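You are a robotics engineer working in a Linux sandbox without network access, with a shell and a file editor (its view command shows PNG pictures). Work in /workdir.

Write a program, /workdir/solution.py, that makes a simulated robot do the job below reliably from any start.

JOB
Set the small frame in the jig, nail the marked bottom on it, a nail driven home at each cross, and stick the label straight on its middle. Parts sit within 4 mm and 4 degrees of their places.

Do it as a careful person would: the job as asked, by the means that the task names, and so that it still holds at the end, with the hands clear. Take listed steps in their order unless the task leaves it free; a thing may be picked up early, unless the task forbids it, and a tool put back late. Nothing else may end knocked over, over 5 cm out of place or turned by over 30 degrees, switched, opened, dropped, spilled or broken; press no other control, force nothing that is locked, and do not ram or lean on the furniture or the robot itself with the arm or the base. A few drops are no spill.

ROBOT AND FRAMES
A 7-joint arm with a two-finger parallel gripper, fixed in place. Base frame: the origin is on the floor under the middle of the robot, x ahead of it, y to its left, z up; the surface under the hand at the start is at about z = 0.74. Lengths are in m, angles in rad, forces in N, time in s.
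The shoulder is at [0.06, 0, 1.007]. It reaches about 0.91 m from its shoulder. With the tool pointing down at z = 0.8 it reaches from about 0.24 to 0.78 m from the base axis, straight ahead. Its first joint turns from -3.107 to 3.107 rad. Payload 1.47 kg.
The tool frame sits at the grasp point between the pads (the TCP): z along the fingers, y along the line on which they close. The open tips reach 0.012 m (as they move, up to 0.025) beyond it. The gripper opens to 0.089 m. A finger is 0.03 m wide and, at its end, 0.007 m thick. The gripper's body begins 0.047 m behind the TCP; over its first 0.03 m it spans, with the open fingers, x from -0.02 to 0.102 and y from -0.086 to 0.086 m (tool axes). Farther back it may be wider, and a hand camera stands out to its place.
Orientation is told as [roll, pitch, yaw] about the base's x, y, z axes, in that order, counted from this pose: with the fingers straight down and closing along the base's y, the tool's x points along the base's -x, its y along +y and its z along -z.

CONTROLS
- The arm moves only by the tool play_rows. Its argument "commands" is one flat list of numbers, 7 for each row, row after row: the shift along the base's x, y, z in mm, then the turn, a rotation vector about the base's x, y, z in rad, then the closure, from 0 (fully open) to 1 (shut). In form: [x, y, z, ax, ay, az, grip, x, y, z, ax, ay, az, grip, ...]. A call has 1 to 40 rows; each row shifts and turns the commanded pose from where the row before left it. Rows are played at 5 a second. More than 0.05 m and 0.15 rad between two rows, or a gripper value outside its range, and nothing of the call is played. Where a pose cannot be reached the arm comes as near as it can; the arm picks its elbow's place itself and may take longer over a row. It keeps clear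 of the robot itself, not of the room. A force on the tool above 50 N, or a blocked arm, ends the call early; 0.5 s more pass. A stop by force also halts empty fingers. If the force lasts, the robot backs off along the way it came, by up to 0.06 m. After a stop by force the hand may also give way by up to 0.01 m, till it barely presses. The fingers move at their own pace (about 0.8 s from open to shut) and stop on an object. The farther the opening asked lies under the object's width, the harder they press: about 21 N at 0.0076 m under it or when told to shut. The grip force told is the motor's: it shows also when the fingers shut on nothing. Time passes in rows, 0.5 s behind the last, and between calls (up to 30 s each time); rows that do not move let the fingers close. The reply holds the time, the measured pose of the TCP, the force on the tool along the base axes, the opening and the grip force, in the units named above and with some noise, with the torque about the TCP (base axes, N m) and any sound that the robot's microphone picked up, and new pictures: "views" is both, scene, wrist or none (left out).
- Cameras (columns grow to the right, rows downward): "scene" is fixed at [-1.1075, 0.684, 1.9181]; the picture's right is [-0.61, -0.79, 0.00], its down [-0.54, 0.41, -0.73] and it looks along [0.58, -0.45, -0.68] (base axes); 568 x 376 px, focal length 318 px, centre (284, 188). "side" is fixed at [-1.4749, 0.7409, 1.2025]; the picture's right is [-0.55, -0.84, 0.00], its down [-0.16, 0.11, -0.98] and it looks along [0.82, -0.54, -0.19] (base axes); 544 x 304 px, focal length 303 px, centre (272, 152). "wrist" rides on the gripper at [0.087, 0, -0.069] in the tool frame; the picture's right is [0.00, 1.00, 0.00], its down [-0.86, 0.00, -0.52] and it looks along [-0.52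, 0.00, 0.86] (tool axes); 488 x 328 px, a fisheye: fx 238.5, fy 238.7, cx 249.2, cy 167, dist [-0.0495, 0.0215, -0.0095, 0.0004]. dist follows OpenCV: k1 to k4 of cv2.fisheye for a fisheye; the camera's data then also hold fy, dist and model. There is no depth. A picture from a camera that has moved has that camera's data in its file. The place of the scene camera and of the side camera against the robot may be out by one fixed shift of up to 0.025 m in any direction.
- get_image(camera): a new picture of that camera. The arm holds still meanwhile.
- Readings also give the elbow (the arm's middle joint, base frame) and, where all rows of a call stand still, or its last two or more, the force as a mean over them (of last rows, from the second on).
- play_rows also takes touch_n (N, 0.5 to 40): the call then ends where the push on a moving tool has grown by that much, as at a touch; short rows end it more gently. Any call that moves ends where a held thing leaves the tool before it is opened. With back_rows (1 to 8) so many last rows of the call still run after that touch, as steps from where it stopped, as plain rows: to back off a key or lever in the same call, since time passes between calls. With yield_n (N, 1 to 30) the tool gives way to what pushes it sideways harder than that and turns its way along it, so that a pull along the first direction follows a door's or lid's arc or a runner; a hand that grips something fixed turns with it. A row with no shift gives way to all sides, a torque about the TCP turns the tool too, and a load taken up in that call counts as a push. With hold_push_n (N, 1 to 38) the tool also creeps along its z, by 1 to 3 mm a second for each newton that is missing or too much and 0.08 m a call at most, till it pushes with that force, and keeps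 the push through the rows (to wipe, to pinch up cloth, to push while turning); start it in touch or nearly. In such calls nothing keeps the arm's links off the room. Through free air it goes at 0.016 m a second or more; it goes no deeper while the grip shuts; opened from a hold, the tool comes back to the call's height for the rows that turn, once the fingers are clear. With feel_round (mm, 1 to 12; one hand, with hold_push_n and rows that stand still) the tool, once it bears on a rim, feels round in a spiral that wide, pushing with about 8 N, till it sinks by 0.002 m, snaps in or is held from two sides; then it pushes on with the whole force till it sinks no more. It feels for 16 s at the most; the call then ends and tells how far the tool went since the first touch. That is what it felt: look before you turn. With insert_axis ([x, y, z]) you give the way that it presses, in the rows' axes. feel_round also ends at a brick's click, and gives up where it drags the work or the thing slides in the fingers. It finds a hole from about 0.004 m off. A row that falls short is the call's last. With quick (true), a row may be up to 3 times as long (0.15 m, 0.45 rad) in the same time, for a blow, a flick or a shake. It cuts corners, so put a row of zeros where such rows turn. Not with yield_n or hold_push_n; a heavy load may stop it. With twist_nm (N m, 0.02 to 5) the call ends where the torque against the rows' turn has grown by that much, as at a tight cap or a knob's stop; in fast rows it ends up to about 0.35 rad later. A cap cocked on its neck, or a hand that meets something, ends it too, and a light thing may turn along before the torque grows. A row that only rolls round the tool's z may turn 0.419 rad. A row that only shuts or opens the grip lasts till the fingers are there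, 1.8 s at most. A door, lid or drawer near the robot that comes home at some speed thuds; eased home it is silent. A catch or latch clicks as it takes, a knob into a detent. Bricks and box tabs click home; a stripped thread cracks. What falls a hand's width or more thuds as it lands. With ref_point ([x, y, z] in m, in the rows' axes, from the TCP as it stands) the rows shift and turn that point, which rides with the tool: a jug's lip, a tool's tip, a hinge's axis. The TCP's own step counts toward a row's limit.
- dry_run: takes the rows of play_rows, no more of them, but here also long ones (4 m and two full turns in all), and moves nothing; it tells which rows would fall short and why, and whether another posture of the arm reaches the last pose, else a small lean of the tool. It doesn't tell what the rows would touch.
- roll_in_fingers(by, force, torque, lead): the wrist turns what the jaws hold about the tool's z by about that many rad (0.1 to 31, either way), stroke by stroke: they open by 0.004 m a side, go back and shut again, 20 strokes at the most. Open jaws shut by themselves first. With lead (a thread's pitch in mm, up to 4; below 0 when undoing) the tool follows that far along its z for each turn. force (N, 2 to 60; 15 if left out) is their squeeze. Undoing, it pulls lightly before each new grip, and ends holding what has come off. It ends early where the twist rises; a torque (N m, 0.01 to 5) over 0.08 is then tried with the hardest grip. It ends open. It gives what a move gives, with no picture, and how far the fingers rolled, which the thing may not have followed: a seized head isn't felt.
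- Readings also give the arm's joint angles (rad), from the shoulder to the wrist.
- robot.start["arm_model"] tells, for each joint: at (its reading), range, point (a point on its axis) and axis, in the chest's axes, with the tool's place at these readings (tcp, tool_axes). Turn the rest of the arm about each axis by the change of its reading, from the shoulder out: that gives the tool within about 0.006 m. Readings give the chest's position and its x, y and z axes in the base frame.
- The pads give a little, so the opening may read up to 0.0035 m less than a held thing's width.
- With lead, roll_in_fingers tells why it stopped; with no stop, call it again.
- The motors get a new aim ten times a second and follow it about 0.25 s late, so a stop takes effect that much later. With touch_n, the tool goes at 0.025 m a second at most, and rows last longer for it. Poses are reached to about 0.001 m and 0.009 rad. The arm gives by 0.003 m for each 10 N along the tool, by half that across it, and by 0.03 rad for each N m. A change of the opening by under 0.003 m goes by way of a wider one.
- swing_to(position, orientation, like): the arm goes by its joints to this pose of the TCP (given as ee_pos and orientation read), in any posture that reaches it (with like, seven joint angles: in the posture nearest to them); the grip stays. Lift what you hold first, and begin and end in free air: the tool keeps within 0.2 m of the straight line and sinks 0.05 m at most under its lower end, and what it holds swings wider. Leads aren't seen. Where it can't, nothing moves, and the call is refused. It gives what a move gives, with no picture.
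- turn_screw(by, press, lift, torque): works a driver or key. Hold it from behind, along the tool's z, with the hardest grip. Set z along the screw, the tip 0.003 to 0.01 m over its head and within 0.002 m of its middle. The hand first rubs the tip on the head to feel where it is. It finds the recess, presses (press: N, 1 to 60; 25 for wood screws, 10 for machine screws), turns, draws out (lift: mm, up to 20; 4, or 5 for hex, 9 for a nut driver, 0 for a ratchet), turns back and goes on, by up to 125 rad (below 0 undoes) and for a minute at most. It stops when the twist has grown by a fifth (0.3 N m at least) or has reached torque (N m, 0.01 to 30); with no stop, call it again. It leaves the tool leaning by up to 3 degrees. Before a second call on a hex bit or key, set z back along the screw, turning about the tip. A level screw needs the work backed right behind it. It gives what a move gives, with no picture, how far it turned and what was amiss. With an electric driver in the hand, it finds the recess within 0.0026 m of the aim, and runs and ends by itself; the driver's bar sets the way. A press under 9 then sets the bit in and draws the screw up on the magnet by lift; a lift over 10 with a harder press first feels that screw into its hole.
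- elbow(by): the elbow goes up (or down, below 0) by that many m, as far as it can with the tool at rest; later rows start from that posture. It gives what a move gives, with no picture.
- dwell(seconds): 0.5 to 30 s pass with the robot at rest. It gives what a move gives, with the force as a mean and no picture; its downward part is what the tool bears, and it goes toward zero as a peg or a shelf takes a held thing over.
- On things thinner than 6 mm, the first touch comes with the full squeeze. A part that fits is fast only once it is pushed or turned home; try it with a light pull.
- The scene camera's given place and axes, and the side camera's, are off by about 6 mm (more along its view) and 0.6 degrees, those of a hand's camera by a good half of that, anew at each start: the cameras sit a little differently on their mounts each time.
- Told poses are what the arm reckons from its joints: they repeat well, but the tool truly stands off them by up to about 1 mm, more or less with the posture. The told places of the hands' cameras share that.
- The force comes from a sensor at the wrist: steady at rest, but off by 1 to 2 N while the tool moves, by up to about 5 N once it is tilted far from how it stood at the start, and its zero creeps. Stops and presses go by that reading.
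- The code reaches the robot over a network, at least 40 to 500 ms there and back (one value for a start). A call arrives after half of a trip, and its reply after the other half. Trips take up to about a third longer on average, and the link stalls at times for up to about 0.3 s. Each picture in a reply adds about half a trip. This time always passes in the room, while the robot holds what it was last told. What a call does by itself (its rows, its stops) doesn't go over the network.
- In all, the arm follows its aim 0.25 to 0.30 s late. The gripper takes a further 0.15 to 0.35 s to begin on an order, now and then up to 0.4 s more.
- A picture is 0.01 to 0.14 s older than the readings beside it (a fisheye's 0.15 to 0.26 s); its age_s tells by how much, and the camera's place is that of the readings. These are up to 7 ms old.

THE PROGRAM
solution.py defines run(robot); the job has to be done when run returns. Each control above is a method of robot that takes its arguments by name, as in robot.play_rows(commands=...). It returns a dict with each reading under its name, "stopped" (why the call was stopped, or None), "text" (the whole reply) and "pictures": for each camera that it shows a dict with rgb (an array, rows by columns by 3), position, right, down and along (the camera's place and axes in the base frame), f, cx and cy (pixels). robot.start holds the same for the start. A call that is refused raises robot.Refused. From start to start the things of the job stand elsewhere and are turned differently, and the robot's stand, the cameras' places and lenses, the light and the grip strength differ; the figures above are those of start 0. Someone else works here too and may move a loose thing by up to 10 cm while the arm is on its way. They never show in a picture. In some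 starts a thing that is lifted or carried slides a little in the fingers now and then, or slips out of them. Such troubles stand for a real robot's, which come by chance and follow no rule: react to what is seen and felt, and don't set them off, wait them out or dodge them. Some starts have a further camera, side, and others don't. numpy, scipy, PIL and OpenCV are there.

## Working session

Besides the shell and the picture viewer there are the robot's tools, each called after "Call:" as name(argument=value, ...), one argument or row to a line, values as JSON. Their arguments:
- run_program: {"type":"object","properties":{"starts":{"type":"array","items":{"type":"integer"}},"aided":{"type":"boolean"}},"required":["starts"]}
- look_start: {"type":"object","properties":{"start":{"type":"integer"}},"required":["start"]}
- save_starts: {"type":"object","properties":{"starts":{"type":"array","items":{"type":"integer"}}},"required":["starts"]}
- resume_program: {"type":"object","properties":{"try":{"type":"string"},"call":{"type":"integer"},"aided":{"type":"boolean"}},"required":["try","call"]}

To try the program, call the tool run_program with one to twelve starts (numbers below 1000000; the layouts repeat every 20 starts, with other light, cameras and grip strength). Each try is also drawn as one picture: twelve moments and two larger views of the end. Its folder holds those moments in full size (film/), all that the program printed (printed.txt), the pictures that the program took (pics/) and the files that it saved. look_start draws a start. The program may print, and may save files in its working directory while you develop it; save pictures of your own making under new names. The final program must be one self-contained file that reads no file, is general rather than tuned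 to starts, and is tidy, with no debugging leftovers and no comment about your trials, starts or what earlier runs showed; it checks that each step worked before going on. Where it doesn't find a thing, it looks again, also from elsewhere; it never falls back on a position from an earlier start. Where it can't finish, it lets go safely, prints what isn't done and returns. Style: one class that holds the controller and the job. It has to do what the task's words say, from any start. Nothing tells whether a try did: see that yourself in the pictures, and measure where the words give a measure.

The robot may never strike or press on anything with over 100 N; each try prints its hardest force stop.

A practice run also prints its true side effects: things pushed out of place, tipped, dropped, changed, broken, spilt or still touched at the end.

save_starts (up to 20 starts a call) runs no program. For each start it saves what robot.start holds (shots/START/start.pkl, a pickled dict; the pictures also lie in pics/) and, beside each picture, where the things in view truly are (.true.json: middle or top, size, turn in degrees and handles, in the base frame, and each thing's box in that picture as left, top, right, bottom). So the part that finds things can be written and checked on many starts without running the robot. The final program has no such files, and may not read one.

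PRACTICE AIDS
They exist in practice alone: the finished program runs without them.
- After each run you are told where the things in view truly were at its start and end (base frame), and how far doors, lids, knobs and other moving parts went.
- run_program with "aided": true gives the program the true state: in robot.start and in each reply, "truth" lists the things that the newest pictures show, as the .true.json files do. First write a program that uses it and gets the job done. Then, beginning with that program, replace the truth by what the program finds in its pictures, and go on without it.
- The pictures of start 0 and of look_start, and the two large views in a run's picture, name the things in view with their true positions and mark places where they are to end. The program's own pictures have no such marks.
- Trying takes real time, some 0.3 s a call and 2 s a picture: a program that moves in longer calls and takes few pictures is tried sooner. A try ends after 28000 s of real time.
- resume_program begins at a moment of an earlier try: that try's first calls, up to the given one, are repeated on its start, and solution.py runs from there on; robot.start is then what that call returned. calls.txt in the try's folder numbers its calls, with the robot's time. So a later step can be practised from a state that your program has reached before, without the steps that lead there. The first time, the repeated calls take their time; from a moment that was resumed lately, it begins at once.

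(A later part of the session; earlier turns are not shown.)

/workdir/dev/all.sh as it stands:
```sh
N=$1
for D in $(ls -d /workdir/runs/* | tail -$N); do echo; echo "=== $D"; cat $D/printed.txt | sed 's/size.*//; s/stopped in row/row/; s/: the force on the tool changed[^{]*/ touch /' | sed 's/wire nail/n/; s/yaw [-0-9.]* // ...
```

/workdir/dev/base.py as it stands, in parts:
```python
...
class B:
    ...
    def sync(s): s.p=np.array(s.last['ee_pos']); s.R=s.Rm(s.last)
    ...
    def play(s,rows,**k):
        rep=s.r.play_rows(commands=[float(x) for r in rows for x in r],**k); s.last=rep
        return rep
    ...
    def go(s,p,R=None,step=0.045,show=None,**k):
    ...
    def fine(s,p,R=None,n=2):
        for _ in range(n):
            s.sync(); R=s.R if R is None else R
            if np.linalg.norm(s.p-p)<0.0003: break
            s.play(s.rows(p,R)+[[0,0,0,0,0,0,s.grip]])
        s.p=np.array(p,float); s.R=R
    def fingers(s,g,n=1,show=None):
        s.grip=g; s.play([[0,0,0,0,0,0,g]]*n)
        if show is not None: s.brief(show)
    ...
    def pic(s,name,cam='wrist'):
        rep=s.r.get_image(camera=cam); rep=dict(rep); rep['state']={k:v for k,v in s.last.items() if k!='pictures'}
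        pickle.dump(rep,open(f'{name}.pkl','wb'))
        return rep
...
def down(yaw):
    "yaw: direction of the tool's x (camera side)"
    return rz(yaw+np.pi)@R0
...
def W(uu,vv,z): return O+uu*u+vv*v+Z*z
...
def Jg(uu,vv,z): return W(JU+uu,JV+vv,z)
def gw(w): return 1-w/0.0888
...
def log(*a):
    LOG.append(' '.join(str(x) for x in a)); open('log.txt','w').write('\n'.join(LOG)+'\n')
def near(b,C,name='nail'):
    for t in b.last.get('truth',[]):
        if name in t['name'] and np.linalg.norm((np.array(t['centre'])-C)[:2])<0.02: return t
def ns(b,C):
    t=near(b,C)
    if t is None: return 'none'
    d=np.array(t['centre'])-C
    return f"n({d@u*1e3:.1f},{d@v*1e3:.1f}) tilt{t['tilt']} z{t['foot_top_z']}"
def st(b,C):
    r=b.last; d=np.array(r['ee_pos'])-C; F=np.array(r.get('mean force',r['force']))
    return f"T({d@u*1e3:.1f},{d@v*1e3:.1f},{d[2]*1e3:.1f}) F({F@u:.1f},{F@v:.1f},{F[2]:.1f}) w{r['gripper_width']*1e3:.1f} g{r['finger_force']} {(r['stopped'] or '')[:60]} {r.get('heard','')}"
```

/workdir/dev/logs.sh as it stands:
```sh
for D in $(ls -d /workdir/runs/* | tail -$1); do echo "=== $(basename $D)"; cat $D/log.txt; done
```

```bash
cd /workdir; for n in 017 018; do r=runs/${n}_start0; sed -n '/^def run/,$p' $r/solution.py | tail -16; f=$r/log.txt; [ -f $f ] || f=$r/printed.txt; paste -d' ' - - < $f | sed 's/M([^)]*)//; s/  */ /g; s/wire //' | cut -c1-150 | head -32; done
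```

```text
        if b.last['gripper_width']<0.001: continue
        C=Jg(0.0003+0.082*i,0.0023+0.0545*j,0.8296)+off
        b.go(C+Z*0.02); b.go(C+Z*0.004,views='wrist'); things(b,['nail'],C)
        b.go(C-Z*0.003,step=0.001,touch_n=1.5,show='touch'); z0=b.last['ee_pos'][2]
        b.play([[*(-v*0.4)[:2],-1.3,0,0,0,1]]*4+[[0,0,0,0,0,0,1]]*2); b.brief('load'); things(b,['nail'],C)
        Rc=R
        for n in range(6):
            head=Rc[:,2]*(0.0232-L); Rn=rot(v,th/6)@Rc; d=(head-Rn[:,2]*(0.0232-L)-Z*0.0003)*1000; Rc=Rn
            b.play([[*(d/2),*(v*th/12),1]]*2+[[0,0,0,0,0,0,1]]*2); b.brief('tilt'); things(b,['nail'],C)
        z0=b.last['ee_pos'][2]
        for n in range(8):
            b.play([[*(-v*0.25)[:2],-1,0,0,0,1]]*2+[[0,0,0,0,0,0,1]]*2); b.brief('push'); things(b,['nail'],C)
            if b.last['ee_pos'][2]<z0-0.006: break
        b.pic(f'n{k}')
        b.sync(); b.fingers(gw(0.012),2,'open');  b.sync(); b.go(b.p+Z*0.04);  things(b,['nail'],C)
    b.pic('end')
--- 0.6 0.002 shut t101.9 J(245.3,-5.1,807.6) F(-0.0,0.1,-0.1) w3.6 g17.8 
 nail J(0.3,56.1,821) yaw -45.0 tilt 2 z [0.808, 0.835] STOP touch t109.7 J(0.2,56.6,850.5) F(-0.1,0.5,0.7) w3.6 g18.5 stopped in row 7: the force on 
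load t111.7 J(-0.4,56.5,849.9) F(-0.2,0.2,6.2) w3.6 g18.0 nail J(-0.4,56.8,817) yaw -45.0 tilt 3 z [0.804, 0.83]
tilt t113.3 J(2.2,57.0,849.5) F(0.1,0.4,5.7) w3.6 g17.9 nail J(0.3,57.5,817) yaw -45.0 tilt 1 z [0.804, 0.83]
tilt t114.9 J(5.4,56.9,849.2) F(0.6,0.1,6.1) w3.6 g17.8 nail J(1.0,56.8,817) yaw -45.0 tilt 4 z [0.804, 0.83]
tilt t116.5 J(7.3,57.3,848.3) F(1.1,0.4,6.3) w3.6 g17.7 nail J(0.3,57.5,817) yaw -46.0 tilt 3 z [0.804, 0.83]
tilt t118.1 J(10.6,57.6,847.1) F(1.7,0.0,5.9) w3.6 g18.6 nail J(1.7,57.5,817) yaw -45.0 tilt 7 z [0.804, 0.83]
tilt t119.7 J(12.7,57.5,846.0) F(2.5,0.2,6.5) w3.6 g18.2 nail J(0.3,57.5,817) yaw -46.0 tilt 12 z [0.803, 0.83]
tilt t121.2 J(15.0,57.3,843.9) F(2.7,0.1,5.8) w3.6 g17.9 nail J(-0.4,56.8,816) yaw -46.0 tilt 21 z [0.803, 0.829]
push t122.8 J(12.8,55.2,838.6) F(2.2,0.3,4.3) w3.6 g18.2 nail J(-6.1,55.4,814) yaw -47.0 tilt 42 z [0.803, 0.825]
push t124.4 J(13.2,55.1,838.1) F(2.0,0.4,4.5) w3.6 g17.8 nail J(-6.1,55.4,814) yaw -47.0 tilt 43 z [0.803, 0.824]
push t126.0 J(14.0,55.1,837.1) F(2.5,0.9,5.8) w3.6 g18.3 nail J(-5.3,54.6,813) yaw -47.0 tilt 47 z [0.803, 0.823]
open t128.4 J(13.7,55.0,836.4) F(-0.1,0.1,0.7) w12.0 g0.2 --- 0.6 0.003
shut t138.7 J(287.3,-5.1,806.5) F(-0.2,0.0,0.0) w3.6 g17.9 nail J(81.6,56.8,821) yaw -45.0 tilt 3 z [0.808, 0.835]
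STOP touch t146.5 J(81.8,56.4,849.4) F(-0.0,0.1,0.4) w3.6 g17.9 stopped in row 7: the force on the tool changed by as much as was aske load t148.4 J(8
 nail J(81.6,56.8,817) yaw -45.0 tilt 3 z [0.804, 0.83] tilt t150.0 J(84.4,56.7,849.0) F(-0.1,-0.0,6.4) w3.6 g18.2 
 nail J(81.6,56.8,817) yaw -46.0 tilt 2 z [0.804, 0.83] tilt t151.6 J(87.4,56.7,848.5) F(0.8,0.1,6.5) w3.6 g18.4 
 nail J(83.0,56.8,817) yaw -46.0 tilt 3 z [0.804, 0.83] tilt t153.2 J(89.6,56.8,847.7) F(1.1,-0.8,7.0) w3.6 g17.3 
 nail J(83.0,56.8,817) yaw -46.0 tilt 4 z [0.804, 0.83] tilt t154.8 J(93.2,56.7,846.9) F(1.8,-0.0,6.4) w3.6 g17.8 
 nail J(83.8,57.5,817) yaw -46.0 tilt 9 z [0.803, 0.83] tilt t156.4 J(95.3,56.9,845.5) F(3.1,0.4,6.8) w3.6 g17.6 
 nail J(83.0,56.8,817) yaw -46.0 tilt 12 z [0.803, 0.83] tilt t158.0 J(93.3,54.9,839.9) F(1.2,0.2,2.7) w3.6 g17.9 
 nail J(74.6,55.4,814) yaw -45.0 tilt 37 z [0.803, 0.826] push t159.6 J(93.9,54.6,839.0) F(1.2,0.5,3.2) w3.6 g17.9 
 nail J(75.3,54.6,814) yaw -44.0 tilt 41 z [0.803, 0.825] push t161.2 J(94.9,54.7,837.8) F(1.7,0.2,4.1) w3.6 g17.9 
 nail J(76.0,55.4,813) yaw -44.0 tilt 44 z [0.803, 0.824] push t162.7 J(96.0,54.7,836.8) F(2.7,-0.4,5.9) w3.6 g18.2 
 nail J(76.0,55.4,813) yaw -44.0 tilt 47 z [0.803, 0.823] push t164.3 J(96.2,54.4,835.7) F(3.4,0.4,7.2) w3.6 g18.0 
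 nail J(76.0,55.4,812) yaw -43.0 tilt 50 z [0.802, 0.822] push t165.9 J(97.3,54.0,834.1) F(4.3,-0.2,8.7) w4.0 g18.3 
 nail J(76.7,54.6,811) yaw -42.0 tilt 55 z [0.802, 0.82] push t167.5 J(96.8,53.7,831.3) F(3.9,0.4,7.6) w4.4 g18.4 
 nail J(75.3,54.6,810) yaw -38.0 tilt 63 z [0.802, 0.817] open t170.2 J(96.4,53.4,832.6) F(-0.4,-0.0,0.7) w12.0 g0.0 
--- 0.5 0.0045 shut t178.4 J(245.7,-44.8,805.2) F(-0.3,-0.0,-0.2) w3.2 g17.8 
 nail J(0.3,-52.8,821) yaw -45.0 tilt 3 z [0.808, 0.835] STOP touch t185.8 J(0.3,-52.1,848.1) F(-0.1,0.1,0.2) w3.2 g17.9 stopped in row 7: the force o
load t187.8 J(0.2,-51.9,847.8) F(-0.2,0.1,7.4) w3.2 g18.1 nail J(-0.4,-52.1,817) yaw -45.0 tilt 3 z [0.804, 0.83]
tilt t189.4 J(2.4,-51.4,847.2) F(0.1,-0.4,7.6) w3.6 g18.0 nail J(0.3,-51.4,817) yaw -45.0 tilt 1 z [0.804, 0.83]
        b.go(N+Z*0.06,R); b.go(N-R[:,2]*0.01,R); b.fine(N,R); print('---',th,L)
        b.fingers(1,3,'shut')
        b.go(b.p+Z*0.015,step=0.01); b.go(N+Z*0.06)
        if b.last['gripper_width']<0.001: continue
        C=Jg(0.0003+0.082*i,0.0023+0.0545*j,0.8296)+off
        b.go(C+Z*0.02); b.go(C+Z*0.004,views='wrist'); things(b,['nail'],C)
        b.go(C-Z*0.003,step=0.001,touch_n=1.5,show='touch'); z0=b.last['ee_pos'][2]
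        b.play([[*(-v*0.4)[:2],-1.4,0,0,0,1]]*4+[[0,0,0,0,0,0,1]]*2); b.brief('load'); things(b,['nail'],C)
        Rc=R
        for n,(t,dz) in enumerate([(th/2,0.0003)]*2+[(dth,0.0015)]*10):
            head=Rc[:,2]*(0.0232-L); Rn=rot(v,t)@Rc; d=(head-Rn[:,2]*(0.0232-L)-Z*dz-v*dz*0.28-u*t*0.004)*1000; Rc=Rn
            b.play([[*(d/2),*(v*t/2),1]]*2+[[0,0,0,0,0,0,1]]*2); b.brief('tilt'); things(b,['nail'],C)
            if b.last['ee_pos'][2]<z0-0.011: break
        b.pic(f'n{k}')
        b.sync(); b.fingers(gw(0.012),2,'open');  b.sync(); b.go(b.p+Z*0.04);  things(b,['nail'],C)
    b.pic('end')
--- 0.3 0.002 shut t101.9 J(245.3,-5.1,807.6) F(-0.0,0.1,-0.1) w3.6 g17.8 
 nail J(0.3,56.1,821) yaw -45.0 tilt 2 z [0.808, 0.835] STOP touch t109.7 J(0.2,56.6,850.5) F(-0.1,0.5,0.7) w3.6 g18.5 stopped in row 7: the force on 
load t111.7 J(-0.7,56.6,849.9) F(-0.2,0.2,6.3) w3.6 g18.0 nail J(-0.4,56.8,817) yaw -45.0 tilt 3 z [0.804, 0.83]
tilt t113.3 J(3.6,57.3,849.2) F(0.5,-0.3,6.1) w3.6 g17.8 nail J(0.3,57.5,817) yaw -45.0 tilt 1 z [0.804, 0.83]
tilt t114.9 J(6.2,57.1,848.5) F(1.0,0.3,6.2) w3.6 g18.0 nail J(0.3,57.5,817) yaw -45.0 tilt 1 z [0.804, 0.83]
tilt t116.5 J(6.5,57.3,848.1) F(1.5,-0.5,8.8) w3.6 g17.6 nail J(0.3,57.5,817) yaw -46.0 tilt 1 z [0.804, 0.83]
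tilt t118.1 J(7.7,57.3,847.8) F(1.5,-0.1,9.9) w3.6 g18.1 nail J(0.3,57.5,817) yaw -46.0 tilt 3 z [0.804, 0.83]
tilt t119.7 J(8.7,56.6,843.8) F(2.5,0.1,7.7) w3.6 g18.0 nail J(-1.1,56.1,816) yaw -46.0 tilt 17 z [0.803, 0.829]
tilt t121.2 J(9.6,56.1,842.8) F(3.1,0.1,8.9) w3.2 g17.6 nail J(-1.1,56.1,816) yaw -46.0 tilt 20 z [0.803, 0.829]
tilt t122.8 J(10.8,55.7,840.9) F(3.7,-0.0,9.2) w3.2 g18.2 nail J(-1.1,56.1,816) yaw -46.0 tilt 24 z [0.803, 0.828]
tilt t124.4 J(11.5,55.5,838.6) F(4.1,-0.4,9.1) w3.2 g18.0 nail J(0.3,56.1,815) yaw -46.0 tilt 27 z [0.803, 0.828]
open t126.8 J(11.5,55.4,838.8) F(-0.1,0.2,0.3) w12.0 g0.0 nail J(-2.5,46.2,805) yaw -22.0 tilt 88 z [0.802, 0.808]
--- 0.3 0.003 shut t135.6 J(287.7,-5.6,807.5) F(-0.2,-0.0,-0.0) w3.6 g18.5 
 nail J(81.6,56.8,821) yaw -45.0 tilt 2 z [0.808, 0.834] STOP touch t144.7 J(82.4,56.6,850.3) F(0.0,0.0,0.2) w3.6 g18.1 stopped in row 6: the force on
load t146.6 J(82.0,56.0,849.8) F(-0.2,-0.1,6.5) w3.6 g17.9 nail J(81.6,56.8,817) yaw -45.0 tilt 3 z [0.804, 0.83]
tilt t148.2 J(85.5,55.8,849.0) F(0.3,0.1,6.5) w3.6 g18.0 nail J(82.3,57.5,817) yaw -45.0 tilt 3 z [0.804, 0.83]
tilt t149.8 J(88.4,56.1,848.0) F(1.0,-0.5,7.1) w3.6 g17.9 nail J(81.6,56.8,817) yaw -46.0 tilt 3 z [0.804, 0.83]
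tilt t151.4 J(89.3,55.8,848.0) F(1.4,0.0,8.4) w3.6 g17.6 nail J(83.0,56.8,817) yaw -46.0 tilt 4 z [0.804, 0.83]
tilt t153.0 J(89.6,56.3,846.6) F(1.5,-0.4,9.7) w3.6 g18.3 nail J(81.6,56.8,816) yaw -46.0 tilt 4 z [0.802, 0.829]
tilt t154.6 J(92.2,55.7,845.5) F(3.6,-1.0,10.1) w3.6 g18.1 nail J(83.0,56.8,816) yaw -46.0 tilt 11 z [0.803, 0.83]
tilt t156.2 J(93.0,54.7,842.6) F(3.9,-1.0,9.0) w3.2 g17.8 nail J(83.0,55.4,816) yaw -47.0 tilt 19 z [0.803, 0.829]
tilt t157.8 J(93.4,54.7,841.2) F(4.2,-0.9,9.0) w3.2 g18.0 nail J(83.0,55.4,816) yaw -46.0 tilt 21 z [0.803, 0.829]
tilt t159.4 J(93.6,54.3,838.8) F(4.1,-1.1,8.7) w3.2 g17.9 nail J(83.0,55.4,816) yaw -47.0 tilt 25 z [0.803, 0.828]
open t161.6 J(93.6,54.1,838.9) F(-0.3,0.1,0.0) w12.0 g0.0 nail J(66.8,44.7,805) yaw -36.0 tilt 88 z [0.802, 0.808]
--- 0.2 0.0045 shut t169.8 J(245.0,-45.5,805.0) F(-0.3,-0.0,-0.2) w3.2 g18.2 
 nail J(0.3,-51.4,822) yaw -45.0 tilt 2 z [0.808, 0.835] STOP touch t177.7 J(0.5,-52.3,847.6) F(-0.4,0.1,0.4) w3.2 g17.8 stopped in row 8: the force o
load t179.7 J(-0.5,-51.8,847.3) F(-0.6,0.6,7.0) w3.6 g17.9 nail J(-0.4,-50.7,817) yaw -45.0 tilt 4 z [0.804, 0.83]
tilt t181.3 J(2.6,-51.1,847.1) F(1.1,0.5,7.7) w3.6 g18.3 nail J(1.0,-50.7,817) yaw -45.0 tilt 4 z [0.804, 0.83]
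tilt t182.9 J(5.3,-51.1,846.6) F(2.2,-0.3,8.1) w3.6 g18.0 nail J(1.0,-50.7,817) yaw -45.0 tilt 4 z [0.804, 0.83]
tilt t184.5 J(4.8,-51.5,845.8) F(2.1,0.5,10.0) w3.6 g18.2 nail J(0.3,-51.4,816) yaw -45.0 tilt 4 z [0.802, 0.829]
tilt t186.0 J(5.2,-51.5,845.5) F(2.9,0.1,11.2) w3.6 g18.1 nail J(0.3,-51.4,815) yaw -45.0 tilt 4 z [0.802, 0.829]
tilt t187.7 J(7.0,-50.6,842.7) F(4.0,1.2,9.3) w3.2 g17.8 nail J(1.0,-50.7,816) yaw -45.0 tilt 12 z [0.803, 0.83]
```

```bash
cd /workdir; sed -n '/^def run/,$p' runs/006_start0/solution.py; sed -n '50,60p' runs/006_start0/calls.txt | cut -c1-150
```

```text
def run(robot):
    b=B(robot)
    F=W(-0.0062,-0.1642,0); fa=np.radians(-62); fv=rz(fa)[:,1]
    R=down(fa); p=F-0.054*fv
    b.swing(p+Z*0.95,R,b.natural(p+Z*0.95,R))
    b.grip=0.6
    for k in range(3):
        b.go(p+Z*0.83,R); t=[t for t in b.pic('f0')['truth'] if 'frame' in t['name']][0]
        F=np.array(t['centre'])*[1,1,0]; fa=np.radians(t['yaw']); fv=rz(fa)[:,1]; R=down(fa); p=F-0.054*fv
        if np.linalg.norm((p-b.p)[:2])<0.002: break
    b.go(p+Z*0.83,R)
    b.go(p+Z*0.791,R,step=0.02)
    b.fingers(1.0,1,'shut'); assert b.last['gripper_width']>0.008
    b.go(p+Z*0.87,R,step=0.02)
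    R=down(a); b.go(Jg(0,-0.061,0.87),R); b.go(Jg(0,-0.061,0.86),R); b.fingers(1,3,'over'); b.truth('frame')
    b.go(Jg(0,-0.061,0.826),R,step=0.005,touch_n=4,show='down'); b.truth('frame')
    p0=b.p.copy()
    for d in (u,-u):
        b.go(p0+d*0.006,R,step=0.0005,touch_n=2,show='side'); b.fingers(1,3,'rest'); b.truth('frame'); b.go(p0,R)
    b.go(p0+v*0.015,R,step=0.001,touch_n=4,show='far'); b.fingers(1,3,'rest'); b.truth('frame')
    b.go(b.p-v*0.001,R)
    b.go(b.p-Z*0.03,R,step=0.002,touch_n=5,show='down'); b.fingers(1,3,'rest'); b.truth('frame')
    b.fingers(0.7,1,'open'); b.go(b.p+Z*0.12); b.pic('f5'); b.truth('frame')
    def RB(t): return side(a+np.pi/2,t)
    R=RB(0.3); p=W(0,-0.11,0.90)
    q,e=b.arm.ik(p,R,[1.7,0.9,0,1.6,-2,1.07,1.0])
    b.swing(p,R,q); b.grip=gw(0.017)
    edge=W(0,-0.0603,0.788)
    def tcp(R,lift=0): return edge+Z*lift+v*0.010-R[:,2]*0.015
    b.go(tcp(R)-0.035*v,R,show='before'); b.pic('b0')
    b.go(tcp(R),R,step=0.005,touch_n=3,show='in'); b.pic('b1'); b.truth('bottom')
    R=RB(0.13); b.go(tcp(R,0.019),R,step=0.003,show='lift'); b.truth('bottom')
    b.fingers(1,3,'shut'); b.truth('bottom')
    b.go(b.p+Z*0.05,R,step=0.01); b.fingers(1,3,'up'); b.pic('b2'); b.truth('bottom')
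    b.go(Jg(0,-0.09,b.p[2]),R,step=0.03); b.fingers(1,3,'over'); b.pic('b3'); b.truth('bottom'); print(b.last['joint angles'])
    b.go(Jg(0,-0.09,0.825),R,step=0.01); b.fingers(1,3,'over')
    b.go(Jg(0,-0.09,0.80),R,step=0.002,touch_n=1.5,show='down'); b.fingers(1,3,'rest'); b.truth('bottom'); b.pic('b4')
    b.fingers(gw(0.017),1,'open'); b.truth('bottom')
    R=RB(0.15); b.go(Jg(0,-0.09,0.803),R,step=0.003,show='low'); b.truth('bottom')
    b.go(Jg(0,-0.125,0.803),R,step=0.01,show='out'); b.truth('bottom'); b.pic('b5')
    b.fingers(1,1); b.go(Jg(0,-0.075,0.803),R,step=0.003,touch_n=6,show='push'); b.fingers(1,3,'rest'); b.truth('bottom'); b.truth('frame')
    b.go(b.p-v*0.02); b.go(b.p+Z*0.1)
    p=Jg(0,0,0.95); R=down(a+np.pi/2); b.swing(p,R,b.natural(p,R)); b.fingers(0,1); b.pic('b6')
50 84.7 s play_rows
51 85.7 s play_rows
52 87.1 s play_rows
53 90.8 s swing_to
54 92.8 s play_rows
55 93.1 s get_image
```

```bash
cd /workdir; sed -n '/^def run/,$p' runs/006_start0/solution.py | sed 's/^def run(robot):/def seat(b):/; /b=B(robot)/d; s/; b.pic(.b[0-9].)//g; s/; b.pic(.f5.)//; s/; print(b.last.*$//' > dev/seat.py
cat dev/base.py dev/seat.py > solution.py; cat >> solution.py <<'E'

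def run(robot):
    b=B(robot); b.brief=lambda *a:None; b.truth=lambda *a:None
    seat(b); b.pic('s')
    R=down(a+np.pi/2)
    for (i,j,L,Fm,hold,unload) in [(0,1,0.010,12,3,0),(1,1,0.010,12,3,1),(-1,1,0.010,11,0,0),(0,-1,0.005,12,3,0),(1,-1,0.005,13,10,1),(-1,-1,0.013,13,3,1)]:
        off=-R[:,2]*(0.0232-L); log('---',L,Fm,hold,unload)
        N=W(0.5448+0.042*i,-0.0853+0.02*j,0.7866)+off
        b.grip=gw(0.012)
        b.go(N+Z*0.06,R); b.go(N-R[:,2]*0.02,R); b.fine(N,R)
        b.fingers(1,3)
        b.go(b.p+Z*0.015,step=0.01); b.go(N+Z*0.07)
        C=Jg(0.082*i,0.0023+0.0545*j,0.804+0.0256)+off
        b.go(C+Z*0.03); b.go(C+Z*0.004,views='wrist'); b.fine(C+Z*0.001)
        b.play([[*(-v*0.4)[:2],-1.6,0,0,0,1]]*4+[[0,0,0,0,0,0,1]]*2); z0=b.last['ee_pos'][2]
        for k in range(20):
            b.play([[*(-v*0.25)[:2],-1.0,0,0,0,1]]+[[0,0,0,0,0,0,1]]*2)
            F=b.last['mean force'][2]
            if F>9: log(k,st(b,C),ns(b,C))
            if F>Fm or b.last['ee_pos'][2]<z0-0.006: break
        if hold: b.last=robot.dwell(seconds=hold); log('hold',st(b,C),ns(b,C))
        if unload:
            for k in range(3):
                b.play([[*(v*0.7)[:2],F/1.45/3,0,0,0,1]]+[[0,0,0,0,0,0,1]]*2); log('unl',st(b,C),ns(b,C))
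        b.sync(); b.fingers(gw(0.012),2);  b.sync(); b.go(b.p+Z*0.04); log('rel',ns(b,C))
E
```

```text
(no output)
```

Call:
run_program(
  starts=[20],
  aided=true,
)

```text
start 20: the program ran to its end; ended at 265 s after 181 calls; force stops 0; side effects: none; picture: runs/024_start20/film.png
truly, at the start (base frame, m): small frame middle [0.034, 0.636, 0.763], turned -62.0 degrees; marked bottom middle [0.154, 0.748, 0.788], turned -45.0 degrees; paper label middle [0.655, 0.373, 0.816], turned -27.0 degrees; peen hammer middle [0.436, 0.17, 0.788], turned -45.0 degrees
truly, at the end (base frame, m): small frame middle [0.324, 0.494, 0.775], turned -45.0 degrees; marked bottom middle [0.321, 0.491, 0.801], turned -46.0 degrees; wire nail middle [0.285, 0.456, 0.815], turned -44.0 degrees; wire nail middle [0.343, 0.397, 0.814], turned -45.0 degrees; wire nail middle [0.303, 0.591, 0.816], turned -45.0 degrees; wire nail middle [0.36, 0.532, 0.815], turned -45.0 degrees; wire nail middle [0.419, 0.474, 0.815], turned -47.0 degrees; paper label middle [0.655, 0.373, 0.816], turned -27.0 degrees; peen hammer middle [0.436, 0.17, 0.788], turned -45.0 degrees; leaflet middle [0.48, 0.782, 0.873], turned -48.0 degrees
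```

```bash
cd /workdir; bash dev/logs.sh 1
```

```text
=== 024_start20
--- 0.01 12 3 0
3 T(-1.3,-0.8,-0.6) F(0.7,-1.4,10.2) w3.3 g24.9   n(-1.1,-0.7) tilt2 z[0.804, 0.83]
4 T(-1.2,-0.9,-0.8) F(0.0,-0.6,10.8) w3.3 g25.0   n(-1.1,-0.7) tilt2 z[0.802, 0.829]
5 T(-1.3,-0.8,-1.0) F(0.2,-1.1,12.5) w3.3 g24.7   n(-1.1,-0.7) tilt2 z[0.802, 0.829]
hold T(-1.1,-0.7,-1.4) F(0.1,-0.8,12.1) w3.3 g24.4   n(-1.1,-0.7) tilt2 z[0.802, 0.828]
rel n(-1.1,-0.7) tilt2 z[0.802, 0.828]
--- 0.01 12 3 1
4 T(0.3,-1.0,-3.3) F(0.7,-0.6,9.8) w3.3 g24.9   n(0.3,-0.7) tilt3 z[0.804, 0.83]
5 T(0.2,-0.7,-3.3) F(0.7,-1.4,11.3) w3.3 g24.9   n(0.3,-0.7) tilt3 z[0.804, 0.83]
6 T(0.3,-1.0,-3.5) F(0.5,-0.7,11.8) w3.3 g25.0   n(0.3,-0.7) tilt3 z[0.802, 0.829]
7 T(0.3,-0.8,-3.7) F(0.6,-1.3,13.5) w3.3 g24.3   n(0.3,-0.7) tilt2 z[0.802, 0.829]
hold T(0.1,-0.5,-4.0) F(0.5,-0.8,12.9) w3.3 g24.7   n(0.3,-0.7) tilt2 z[0.802, 0.828]
unl T(0.1,-0.7,-4.0) F(0.3,1.0,7.6) w3.3 g24.5   n(0.3,-0.7) tilt3 z[0.802, 0.828]
unl T(0.2,-1.0,-4.1) F(-0.3,1.6,3.9) w3.3 g25.2   n(0.3,-0.7) tilt3 z[0.802, 0.828]
unl T(0.6,-2.2,-4.1) F(0.2,0.7,1.2) w3.3 g24.6   n(0.3,-2.2) tilt3 z[0.802, 0.828]
rel n(0.3,-2.2) tilt3 z[0.802, 0.828]
--- 0.01 11 0 0
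2 T(-0.9,-0.1,-0.3) F(1.1,-1.2,10.2) w3.3 g24.9   n(-0.4,-0.0) tilt6 z[0.803, 0.83]
3 T(-0.8,-0.2,-0.3) F(0.7,-0.1,10.8) w3.3 g25.0   n(-1.1,0.7) tilt6 z[0.803, 0.83]
4 T(-1.0,-0.2,-0.6) F(0.7,-0.7,11.9) w3.3 g25.3   n(-1.1,0.7) tilt6 z[0.802, 0.829]
rel n(-0.4,-0.0) tilt6 z[0.802, 0.829]
--- 0.005 12 3 0
0 T(-0.9,0.3,-0.7) F(0.7,-0.8,9.6) w3.3 g25.2   n(-0.4,0.1) tilt3 z[0.804, 0.83]
1 T(-0.9,0.1,-0.7) F(0.3,0.3,10.7) w3.3 g24.6   n(-0.4,0.1) tilt3 z[0.804, 0.83]
2 T(-1.0,0.2,-1.0) F(0.3,-0.5,12.2) w3.6 g25.1   n(-1.1,0.8) tilt3 z[0.802, 0.829]
hold T(-1.2,0.3,-1.3) F(0.3,-0.4,11.9) w3.6 g25.1   n(-1.1,0.8) tilt3 z[0.802, 0.828]
rel n(-1.1,0.8) tilt3 z[0.802, 0.828]
--- 0.005 13 10 1
0 T(-0.6,0.1,-0.2) F(-0.1,-1.8,9.7) w3.6 g25.1   n(-0.4,0.1) tilt3 z[0.804, 0.83]
1 T(-0.5,0.2,-0.3) F(-0.5,-0.7,11.0) w3.6 g25.0   n(-0.4,0.1) tilt3 z[0.804, 0.83]
2 T(-0.9,0.3,-1.6) F(-0.6,-0.2,10.0) w3.6 g24.9   n(-0.4,0.1) tilt4 z[0.802, 0.829]
3 T(-0.9,0.4,-1.8) F(-0.3,-0.9,12.0) w3.6 g24.9   n(-0.4,0.1) tilt4 z[0.802, 0.829]
4 T(-0.8,0.4,-2.0) F(-0.6,-0.2,13.3) w3.6 g24.9   n(-0.4,0.1) tilt4 z[0.802, 0.828]
hold T(-0.5,0.2,-3.1) F(-0.5,0.1,11.8) w3.6 g24.8   n(-0.4,0.1) tilt4 z[0.801, 0.827]
unl T(-0.4,-0.1,-3.1) F(-0.6,1.7,5.2) w3.6 g25.0   n(0.3,-0.6) tilt4 z[0.801, 0.827]
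unl T(-0.2,-1.4,-3.1) F(-0.7,1.3,1.9) w3.6 g24.9   n(0.3,-2.1) tilt4 z[0.801, 0.827]
unl T(-0.2,-1.1,-1.5) F(0.4,-0.1,-0.8) w3.6 g25.0   n(0.3,-2.1) tilt4 z[0.802, 0.829]
rel n(0.3,-2.1) tilt4 z[0.801, 0.827]
--- 0.013 13 3 1
4 T(-0.4,-0.5,-3.3) F(1.1,-1.2,10.3) w3.3 g24.5   n(-0.4,-1.3) tilt2 z[0.804, 0.83]
5 T(-0.5,-0.4,-3.5) F(0.7,-0.2,11.2) w3.3 g24.8   n(-0.4,-1.3) tilt2 z[0.802, 0.829]
6 T(-0.3,-0.3,-3.8) F(1.3,-0.8,12.9) w3.3 g24.7   n(-0.4,-1.3) tilt2 z[0.802, 0.829]
7 T(-0.5,-0.1,-4.8) F(1.4,-0.4,13.5) w3.3 g25.0   n(-1.1,-0.6) tilt2 z[0.802, 0.829]
hold T(-0.6,-0.1,-5.2) F(1.2,0.0,12.8) w3.3 g24.6   n(-1.1,-0.6) tilt2 z[0.802, 0.828]
unl T(-0.5,-0.1,-5.3) F(0.2,1.0,8.1) w3.3 g24.7   n(-1.1,-0.6) tilt2 z[0.802, 0.828]
unl T(-0.1,-1.3,-5.5) F(0.5,0.9,3.3) w3.3 g24.5   n(-0.4,-1.3) tilt4 z[0.804, 0.83]
unl T(0.1,-1.4,-4.7) F(0.2,-0.3,-0.2) w3.3 g24.8   n(-0.4,-1.3) tilt4 z[0.805, 0.831]
rel none
```

```bash
cd /workdir; cat > solution.py <<'E'
def run(robot):
    r=robot.play_rows(commands=[0,0,0,0,0,0,1]*10)
    print(r['finger_force'],r['gripper_width'],round(r['time_s'],2),'side' in robot.start['pictures'])
E
grep -n "get_image\|dwell" runs/024_start20/calls.txt | head -20
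```

```text
3:3 8.4 s get_image
48:48 78.8 s get_image
67:67 104.5 s dwell
90:90 137.4 s dwell
130:130 191.6 s dwell
150:150 225.5 s dwell
176:176 259.1 s dwell
```

Call:
run_program(
  starts=[140,160,180,200,220,240,260,280,300,320,340,360],
  aided=true,
)

```text
start 140: the program ran to its end; ended at 4 s after 1 calls; force stops 0; side effects: none; picture: runs/025_start140/film.png
truly, at the start (base frame, m): small frame middle [0.034, 0.636, 0.763], turned -62.0 degrees; marked bottom middle [0.154, 0.748, 0.788], turned -45.0 degrees; paper label middle [0.655, 0.373, 0.816], turned -27.0 degrees; peen hammer middle [0.436, 0.17, 0.788], turned -45.0 degrees; label feeder middle [0.679, 0.42, 0.777], turned -27.0 degrees
truly, at the end (base frame, m): small frame middle [0.034, 0.636, 0.763], turned -62.0 degrees; marked bottom middle [0.154, 0.748, 0.788], turned -45.0 degrees; paper label middle [0.655, 0.373, 0.816], turned -27.0 degrees; peen hammer middle [0.436, 0.17, 0.788], turned -45.0 degrees; label feeder middle [0.679, 0.42, 0.777], turned -27.0 degrees
21.1 0.0 3.5 True

start 160: the program ran to its end; ended at 4 s after 1 calls; force stops 0; side effects: none; picture: runs/025_start160/film.png
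truly, at the start (base frame, m): small frame middle [0.034, 0.636, 0.763], turned -62.0 degrees; marked bottom middle [0.154, 0.748, 0.788], turned -45.0 degrees; paper label middle [0.655, 0.373, 0.816], turned -27.0 degrees; peen hammer middle [0.436, 0.17, 0.788], turned -45.0 degrees
truly, at the end (base frame, m): small frame middle [0.034, 0.636, 0.763], turned -62.0 degrees; marked bottom middle [0.154, 0.748, 0.788], turned -45.0 degrees; paper label middle [0.655, 0.373, 0.816], turned -27.0 degrees; peen hammer middle [0.436, 0.17, 0.788], turned -45.0 degrees
21.2 0.0 3.6 True

start 180: the program ran to its end; ended at 4 s after 1 calls; force stops 0; side effects: none; picture: runs/025_start180/film.png
truly, at the start (base frame, m): small frame middle [0.034, 0.636, 0.763], turned -62.0 degrees; marked bottom middle [0.154, 0.748, 0.788], turned -45.0 degrees; paper label middle [0.655, 0.373, 0.816], turned -27.0 degrees
truly, at the end (base frame, m): small frame middle [0.034, 0.636, 0.763], turned -62.0 degrees; marked bottom middle [0.154, 0.748, 0.788], turned -45.0 degrees; paper label middle [0.655, 0.373, 0.816], turned -27.0 degrees
22.7 0.0 3.6 True

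start 200: the program ran to its end; ended at 4 s after 1 calls; force stops 0; side effects: none; picture: runs/025_start200/film.png
truly, at the start (base frame, m): small frame middle [0.034, 0.636, 0.763], turned -62.0 degrees; marked bottom middle [0.154, 0.748, 0.788], turned -45.0 degrees; paper label middle [0.655, 0.373, 0.816], turned -27.0 degrees
truly, at the end (base frame, m): small frame middle [0.034, 0.636, 0.763], turned -62.0 degrees; marked bottom middle [0.154, 0.748, 0.788], turned -45.0 degrees; paper label middle [0.655, 0.373, 0.816], turned -27.0 degrees
20.2 0.0 3.7 True

start 220: the program ran to its end; ended at 4 s after 1 calls; force stops 0; side effects: none; picture: runs/025_start220/film.png
truly, at the start (base frame, m): small frame middle [0.034, 0.636, 0.763], turned -62.0 degrees; marked bottom middle [0.154, 0.748, 0.788], turned -45.0 degrees; paper label middle [0.655, 0.373, 0.816], turned -27.0 degrees; peen hammer middle [0.436, 0.17, 0.788], turned -45.0 degrees
truly, at the end (base frame, m): small frame middle [0.034, 0.636, 0.763], turned -62.0 degrees; marked bottom middle [0.154, 0.748, 0.788], turned -45.0 degrees; paper label middle [0.655, 0.373, 0.816], turned -27.0 degrees; peen hammer middle [0.436, 0.17, 0.788], turned -45.0 degrees
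19.6 0.0 3.6 True

start 240: the program ran to its end; ended at 3 s after 1 calls; force stops 0; side effects: none; picture: runs/025_start240/film.png
truly, at the start (base frame, m): small frame middle [0.034, 0.636, 0.763], turned -62.0 degrees; marked bottom middle [0.154, 0.748, 0.788], turned -45.0 degrees; paper label middle [0.655, 0.373, 0.816], turned -27.0 degrees; peen hammer middle [0.436, 0.17, 0.788], turned -45.0 degrees; label feeder middle [0.679, 0.42, 0.777], turned -27.0 degrees
truly, at the end (base frame, m): small frame middle [0.034, 0.636, 0.763], turned -62.0 degrees; marked bottom middle [0.154, 0.748, 0.788], turned -45.0 degrees; paper label middle [0.655, 0.373, 0.816], turned -27.0 degrees; peen hammer middle [0.436, 0.17, 0.788], turned -45.0 degrees; label feeder middle [0.679, 0.42, 0.777], turned -27.0 degrees
21.3 0.0 3.4 True

start 260: the program ran to its end; ended at 3 s after 1 calls; force stops 0; side effects: none; picture: runs/025_start260/film.png
truly, at the start (base frame, m): small frame middle [0.034, 0.636, 0.763], turned -62.0 degrees; marked bottom middle [0.154, 0.748, 0.788], turned -45.0 degrees; paper label middle [0.655, 0.373, 0.816], turned -27.0 degrees; peen hammer middle [0.436, 0.17, 0.788], turned -45.0 degrees
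truly, at the end (base frame, m): small frame middle [0.034, 0.636, 0.763], turned -62.0 degrees; marked bottom middle [0.154, 0.748, 0.788], turned -45.0 degrees; paper label middle [0.655, 0.373, 0.816], turned -27.0 degrees; peen hammer middle [0.436, 0.17, 0.788], turned -45.0 degrees
16.1 0.0 3.4 True

start 280: the program ran to its end; ended at 4 s after 1 calls; force stops 0; side effects: none; picture: runs/025_start280/film.png
truly, at the start (base frame, m): small frame middle [0.034, 0.636, 0.763], turned -62.0 degrees; marked bottom middle [0.154, 0.748, 0.788], turned -45.0 degrees; paper label middle [0.655, 0.373, 0.816], turned -27.0 degrees; peen hammer middle [0.436, 0.17, 0.788], turned -45.0 degrees
truly, at the end (base frame, m): small frame middle [0.034, 0.636, 0.763], turned -62.0 degrees; marked bottom middle [0.154, 0.748, 0.788], turned -45.0 degrees; paper label middle [0.655, 0.373, 0.816], turned -27.0 degrees; peen hammer middle [0.436, 0.17, 0.788], turned -45.0 degrees
19.4 0.0 3.6 True

start 300: the program ran to its end; ended at 4 s after 1 calls; force stops 0; side effects: none; picture: runs/025_start300/film.png
truly, at the start (base frame, m): small frame middle [0.034, 0.636, 0.763], turned -62.0 degrees; marked bottom middle [0.154, 0.748, 0.788], turned -45.0 degrees; paper label middle [0.655, 0.373, 0.816], turned -27.0 degrees
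truly, at the end (base frame, m): small frame middle [0.034, 0.636, 0.763], turned -62.0 degrees; marked bottom middle [0.154, 0.748, 0.788], turned -45.0 degrees; paper label middle [0.655, 0.373, 0.816], turned -27.0 degrees
17.3 0.0 3.7 True

start 320: the program ran to its end; ended at 4 s after 1 calls; force stops 0; side effects: none; picture: runs/025_start320/film.png
truly, at the start (base frame, m): small frame middle [0.034, 0.636, 0.763], turned -62.0 degrees; marked bottom middle [0.154, 0.748, 0.788], turned -45.0 degrees; paper label middle [0.655, 0.373, 0.816], turned -27.0 degrees
truly, at the end (base frame, m): small frame middle [0.034, 0.636, 0.763], turned -62.0 degrees; marked bottom middle [0.154, 0.748, 0.788], turned -45.0 degrees; paper label middle [0.655, 0.373, 0.816], turned -27.0 degrees
17.8 0.0 3.8 True

start 340: the program ran to its end; ended at 4 s after 1 calls; force stops 0; side effects: none; picture: runs/025_start340/film.png
truly, at the start (base frame, m): small frame middle [0.034, 0.636, 0.763], turned -62.0 degrees; marked bottom middle [0.154, 0.748, 0.788], turned -45.0 degrees; paper label middle [0.655, 0.373, 0.816], turned -27.0 degrees; peen hammer middle [0.436, 0.17, 0.788], turned -45.0 degrees
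truly, at the end (base frame, m): small frame middle [0.034, 0.636, 0.763], turned -62.0 degrees; marked bottom middle [0.154, 0.748, 0.788], turned -45.0 degrees; paper label middle [0.655, 0.373, 0.816], turned -27.0 degrees; peen hammer middle [0.436, 0.17, 0.788], turned -45.0 degrees
20.5 0.0 3.7 True

start 360: the program ran to its end; ended at 4 s after 1 calls; force stops 0; side effects: none; picture: runs/025_start360/film.png
truly, at the start (base frame, m): small frame middle [0.034, 0.636, 0.763], turned -62.0 degrees; marked bottom middle [0.154, 0.748, 0.788], turned -45.0 degrees; paper label middle [0.655, 0.373, 0.816], turned -27.0 degrees; peen hammer middle [0.436, 0.17, 0.788], turned -45.0 degrees
truly, at the end (base frame, m): small frame middle [0.034, 0.636, 0.763], turned -62.0 degrees; marked bottom middle [0.154, 0.748, 0.788], turned -45.0 degrees; paper label middle [0.655, 0.373, 0.816], turned -27.0 degrees; peen hammer middle [0.436, 0.17, 0.788], turned -45.0 degrees
19.6 0.0 3.6 True
```

```bash
cd /workdir; cat > dev/exp1.py <<'E'

def test(b,cases):
    R=down(a+np.pi/2)
    for (i,j),(L,sp,d) in zip([(0,1),(1,1),(-1,1),(0,-1),(1,-1),(-1,-1)],cases):
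        off=-R[:,2]*(0.0232-L)
        N=W(0.5448+0.042*i,-0.0853+0.02*j,0.7866)+off
        b.grip=gw(0.012)
        b.go(N+Z*0.06,R); b.go(N-R[:,2]*0.02,R); b.fine(N,R)
        b.fingers(1,3)
        b.go(b.p+Z*0.015,step=0.01); b.go(N+Z*0.07)
        C=Jg(0.082*i,0.0023+0.0545*j-0.003*j,0.804+0.0256)+off
        b.go(C+Z*0.03); b.go(C+Z*0.004,views='wrist'); 
        t=near(b,C)
        if t is None: log('lost'); continue
        gap=t['foot_top_z'][0]-0.804; C=C+Z*(0.004-gap)
        n=int(np.ceil((d+max(sp*1.5,2))/sp)); b.fine(C+Z*(n*sp-d)/1000)
        b.play([[0,0,-sp,0,0,0,1]]*n+[[0,0,0,0,0,0,1]]*2,quick=sp>50); s=st(b,C)+ns(b,C)
        b.sync(); b.fingers(gw(0.012),2);  b.sync(); b.go(b.p+Z*0.04); log((L,sp,d),s,'| rel',ns(b,C))
E
cat dev/base.py dev/seat.py dev/exp1.py > solution.py; cat >> solution.py <<'E'
def run(robot):
    b=B(robot); b.brief=lambda *a:None; b.truth=lambda *a:None
    seat(b); b.pic('s')
    test(b,[(0.006,2,13),(0.006,5,13),(0.006,10,13),(0.006,20,13),(0.006,35,13),(0.006,50,13)])
E
```

```text
(no output)
```

Call:
run_program(
  starts=[260],
  aided=true,
)

```text
start 260: the program ran to its end; ended at 183 s after 127 calls; force stops 0; side effects: none; picture: runs/026_start260/film.png
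truly, at the start (base frame, m): small frame middle [0.034, 0.636, 0.763], turned -62.0 degrees; marked bottom middle [0.154, 0.748, 0.788], turned -45.0 degrees; paper label middle [0.655, 0.373, 0.816], turned -27.0 degrees; peen hammer middle [0.436, 0.17, 0.788], turned -45.0 degrees
truly, at the end (base frame, m): small frame middle [0.324, 0.495, 0.775], turned -45.0 degrees; marked bottom middle [0.325, 0.495, 0.801], turned -45.0 degrees; wire nail middle [0.436, 0.319, 0.774], turned -45.0 degrees; wire nail middle [0.297, 0.469, 0.805], turned -40.0 degrees; wire nail middle [0.326, 0.637, 0.747], turned -163.0 degrees; wire nail middle [0.375, 0.546, 0.804], turned 151.0 degrees; wire nail middle [0.428, 0.485, 0.805], turned -35.0 degrees; paper label middle [0.655, 0.373, 0.816], turned -27.0 degrees; peen hammer middle [0.436, 0.17, 0.788], turned -45.0 degrees; leaflet middle [0.48, 0.782, 0.873], turned -48.0 degrees
```

```bash
cd /workdir; bash dev/logs.sh 1; grep -n "get_image" runs/026*/calls.txt
```

```text
=== 026_start260
(0.006, 2, 13) T(-0.3,2.3,-5.4) F(-0.0,0.8,8.1) w3.1 g17.4  n(0.3,2.3) tilt4 z[0.804, 0.83] | rel n(-0.4,19.9) tilt96 z[0.8, 0.807]
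(0.006, 5, 13) T(-0.2,2.5,-6.2) F(0.0,1.0,8.2) w3.1 g17.1  n(0.3,2.3) tilt6 z[0.803, 0.83] | rel n(-1.8,14.3) tilt93 z[0.802, 0.807]
(0.006, 10, 13) T(-0.3,2.5,-6.5) F(0.3,0.5,8.5) w3.1 g17.0  n(0.3,2.3) tilt6 z[0.804, 0.83] | rel none
(0.006, 20, 13) T(-1.0,2.9,-7.7) F(-0.1,1.0,8.6) w3.1 g16.9  n(-0.4,1.3) tilt7 z[0.803, 0.83] | rel n(-1.1,13.3) tilt88 z[0.803, 0.808]
(0.006, 35, 13) T(-0.2,1.5,-8.1) F(-0.1,0.2,7.0) w3.1 g17.5  n(0.3,0.6) tilt2 z[0.804, 0.83] | rel none
lost
3:3 7.8 s get_image
48:48 77.8 s get_image
```

```bash
cd /workdir; cat dev/base.py > solution.py; cat >> solution.py <<'E'
def run(robot):
    b=B(robot); b.brief=lambda *a:None; b.truth=lambda *a:None
    R=down(a+np.pi/2); still=[[0,0,0,0,0,0,1]]*2
    for (i,j,mode) in [(0,1,'D'),(1,1,'A'),(-1,1,'B'),(0,-1,'C'),(1,-1,'E'),(-1,-1,'F')]:
        L=0.007
        off=-R[:,2]*(0.0232-L); log('---',mode)
        N=W(0.5448+0.042*i,-0.0853+0.02*j,0.7866)+off
        b.grip=gw(0.012)
        b.go(N+Z*0.06,R); b.go(N-R[:,2]*0.02,R); b.fine(N,R)
        b.fingers(1,3)
        b.go(b.p+Z*0.015,step=0.01); b.go(N+Z*0.07)
        C=Jg(0.082*i,-0.002+0.0545*j,0.804+0.0256)+off
        b.go(C+Z*0.03); b.go(C+Z*0.004,views='wrist'); b.fine(C+Z*0.001)
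        if near(b,C) is None: log('lost'); continue
        if mode=='F':
            b.fine(C+Z*0.025); b.play([[0,0,-20,0,0,0,1]]*2+still); log('jab',st(b,C),ns(b,C))
        else:
            b.play([[*(-v*0.4)[:2],-1.6,0,0,0,1]]*4+still); z0=b.last['ee_pos'][2]
            for k in range(20):
                b.play([[*(-v*0.12)[:2],-0.5,0,0,0,1]]+still)
                F=b.last['mean force'][2]
                if F>10.2: log(k,st(b,C),ns(b,C))
                if near(b,C)['foot_top_z'][0]<0.8025: break
        if mode=='A':
            for k in range(3): b.play([[0,0,-2,0,0,0,1]]*2+still); log('slip',st(b,C),ns(b,C))
        if mode=='B': b.play([[0,0,-10,0,0,0,1]]+still); log('slip',st(b,C),ns(b,C))
        if mode=='C':
            for k in range(7):
                b.play([[*(v*(0.4 if k<4 else 0))[:2],2,0,0,0,1]]+still); log('unl',st(b,C),ns(b,C),near(b,Jg(0,0,0),'bottom'))
            b.play([[0,0,-5,0,0,0,1]]+still)
        b.sync(); b.fingers(gw(0.012),2);  b.sync(); b.go(C+Z*0.03); log('rel',ns(b,C))
        if mode=='D':
            b.fingers(1,1); P=C+Z*(L-0.001)+u*0.003; b.fine(P+Z*0.002)
            for k in range(14):
                b.play([[*(-v*0.6)[:2],-2,0,0,0,1]]*2+still); log('press',st(b,P),ns(b,C))
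                if b.last['stopped'] or b.last['mean force'][2]>42: break
            b.sync(); b.go(b.p+Z*0.06); b.sync(); log('rel',ns(b,C))
        if mode=='E':
            b.fingers(1,1); P=C+Z*0.002+u*0.013; b.go(P+Z*0.02); b.fine(P)
            for k in range(7):
                b.play([[*(-u*1.5)[:2],0,0,0,0,1]]+still); log('side',st(b,P),ns(b,C))
            b.sync(); b.go(b.p+Z*0.04); log('rel',ns(b,C))
E
```

```text
(no output)
```

Call:
resume_program(
  try="024_start20",
  call=48,
  aided=true,
)

```text
start 20: the program ran to its end; ended at 297 s after 171 calls; force stops 0; side effects: none; picture: runs/027_start20/film.png
truly, at the start (base frame, m): small frame middle [0.034, 0.636, 0.763], turned -62.0 degrees; marked bottom middle [0.154, 0.748, 0.788], turned -45.0 degrees; paper label middle [0.655, 0.373, 0.816], turned -27.0 degrees; peen hammer middle [0.436, 0.17, 0.788], turned -45.0 degrees
truly, at the end (base frame, m): small frame middle [0.324, 0.495, 0.775], turned -45.0 degrees; marked bottom middle [0.317, 0.488, 0.801], turned -46.0 degrees; wire nail middle [0.227, 0.514, 0.816], turned -45.0 degrees; wire nail middle [0.331, 0.406, 0.805], turned -49.0 degrees; wire nail middle [0.3, 0.589, 0.816], turned -45.0 degrees; wire nail middle [0.34, 0.532, 0.805], turned -131.0 degrees; wire nail middle [0.426, 0.482, 0.803], turned -28.0 degrees; paper label middle [0.655, 0.373, 0.816], turned -27.0 degrees; peen hammer middle [0.436, 0.17, 0.788], turned -45.0 degrees; leaflet middle [0.48, 0.782, 0.873], turned -48.0 degrees
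```

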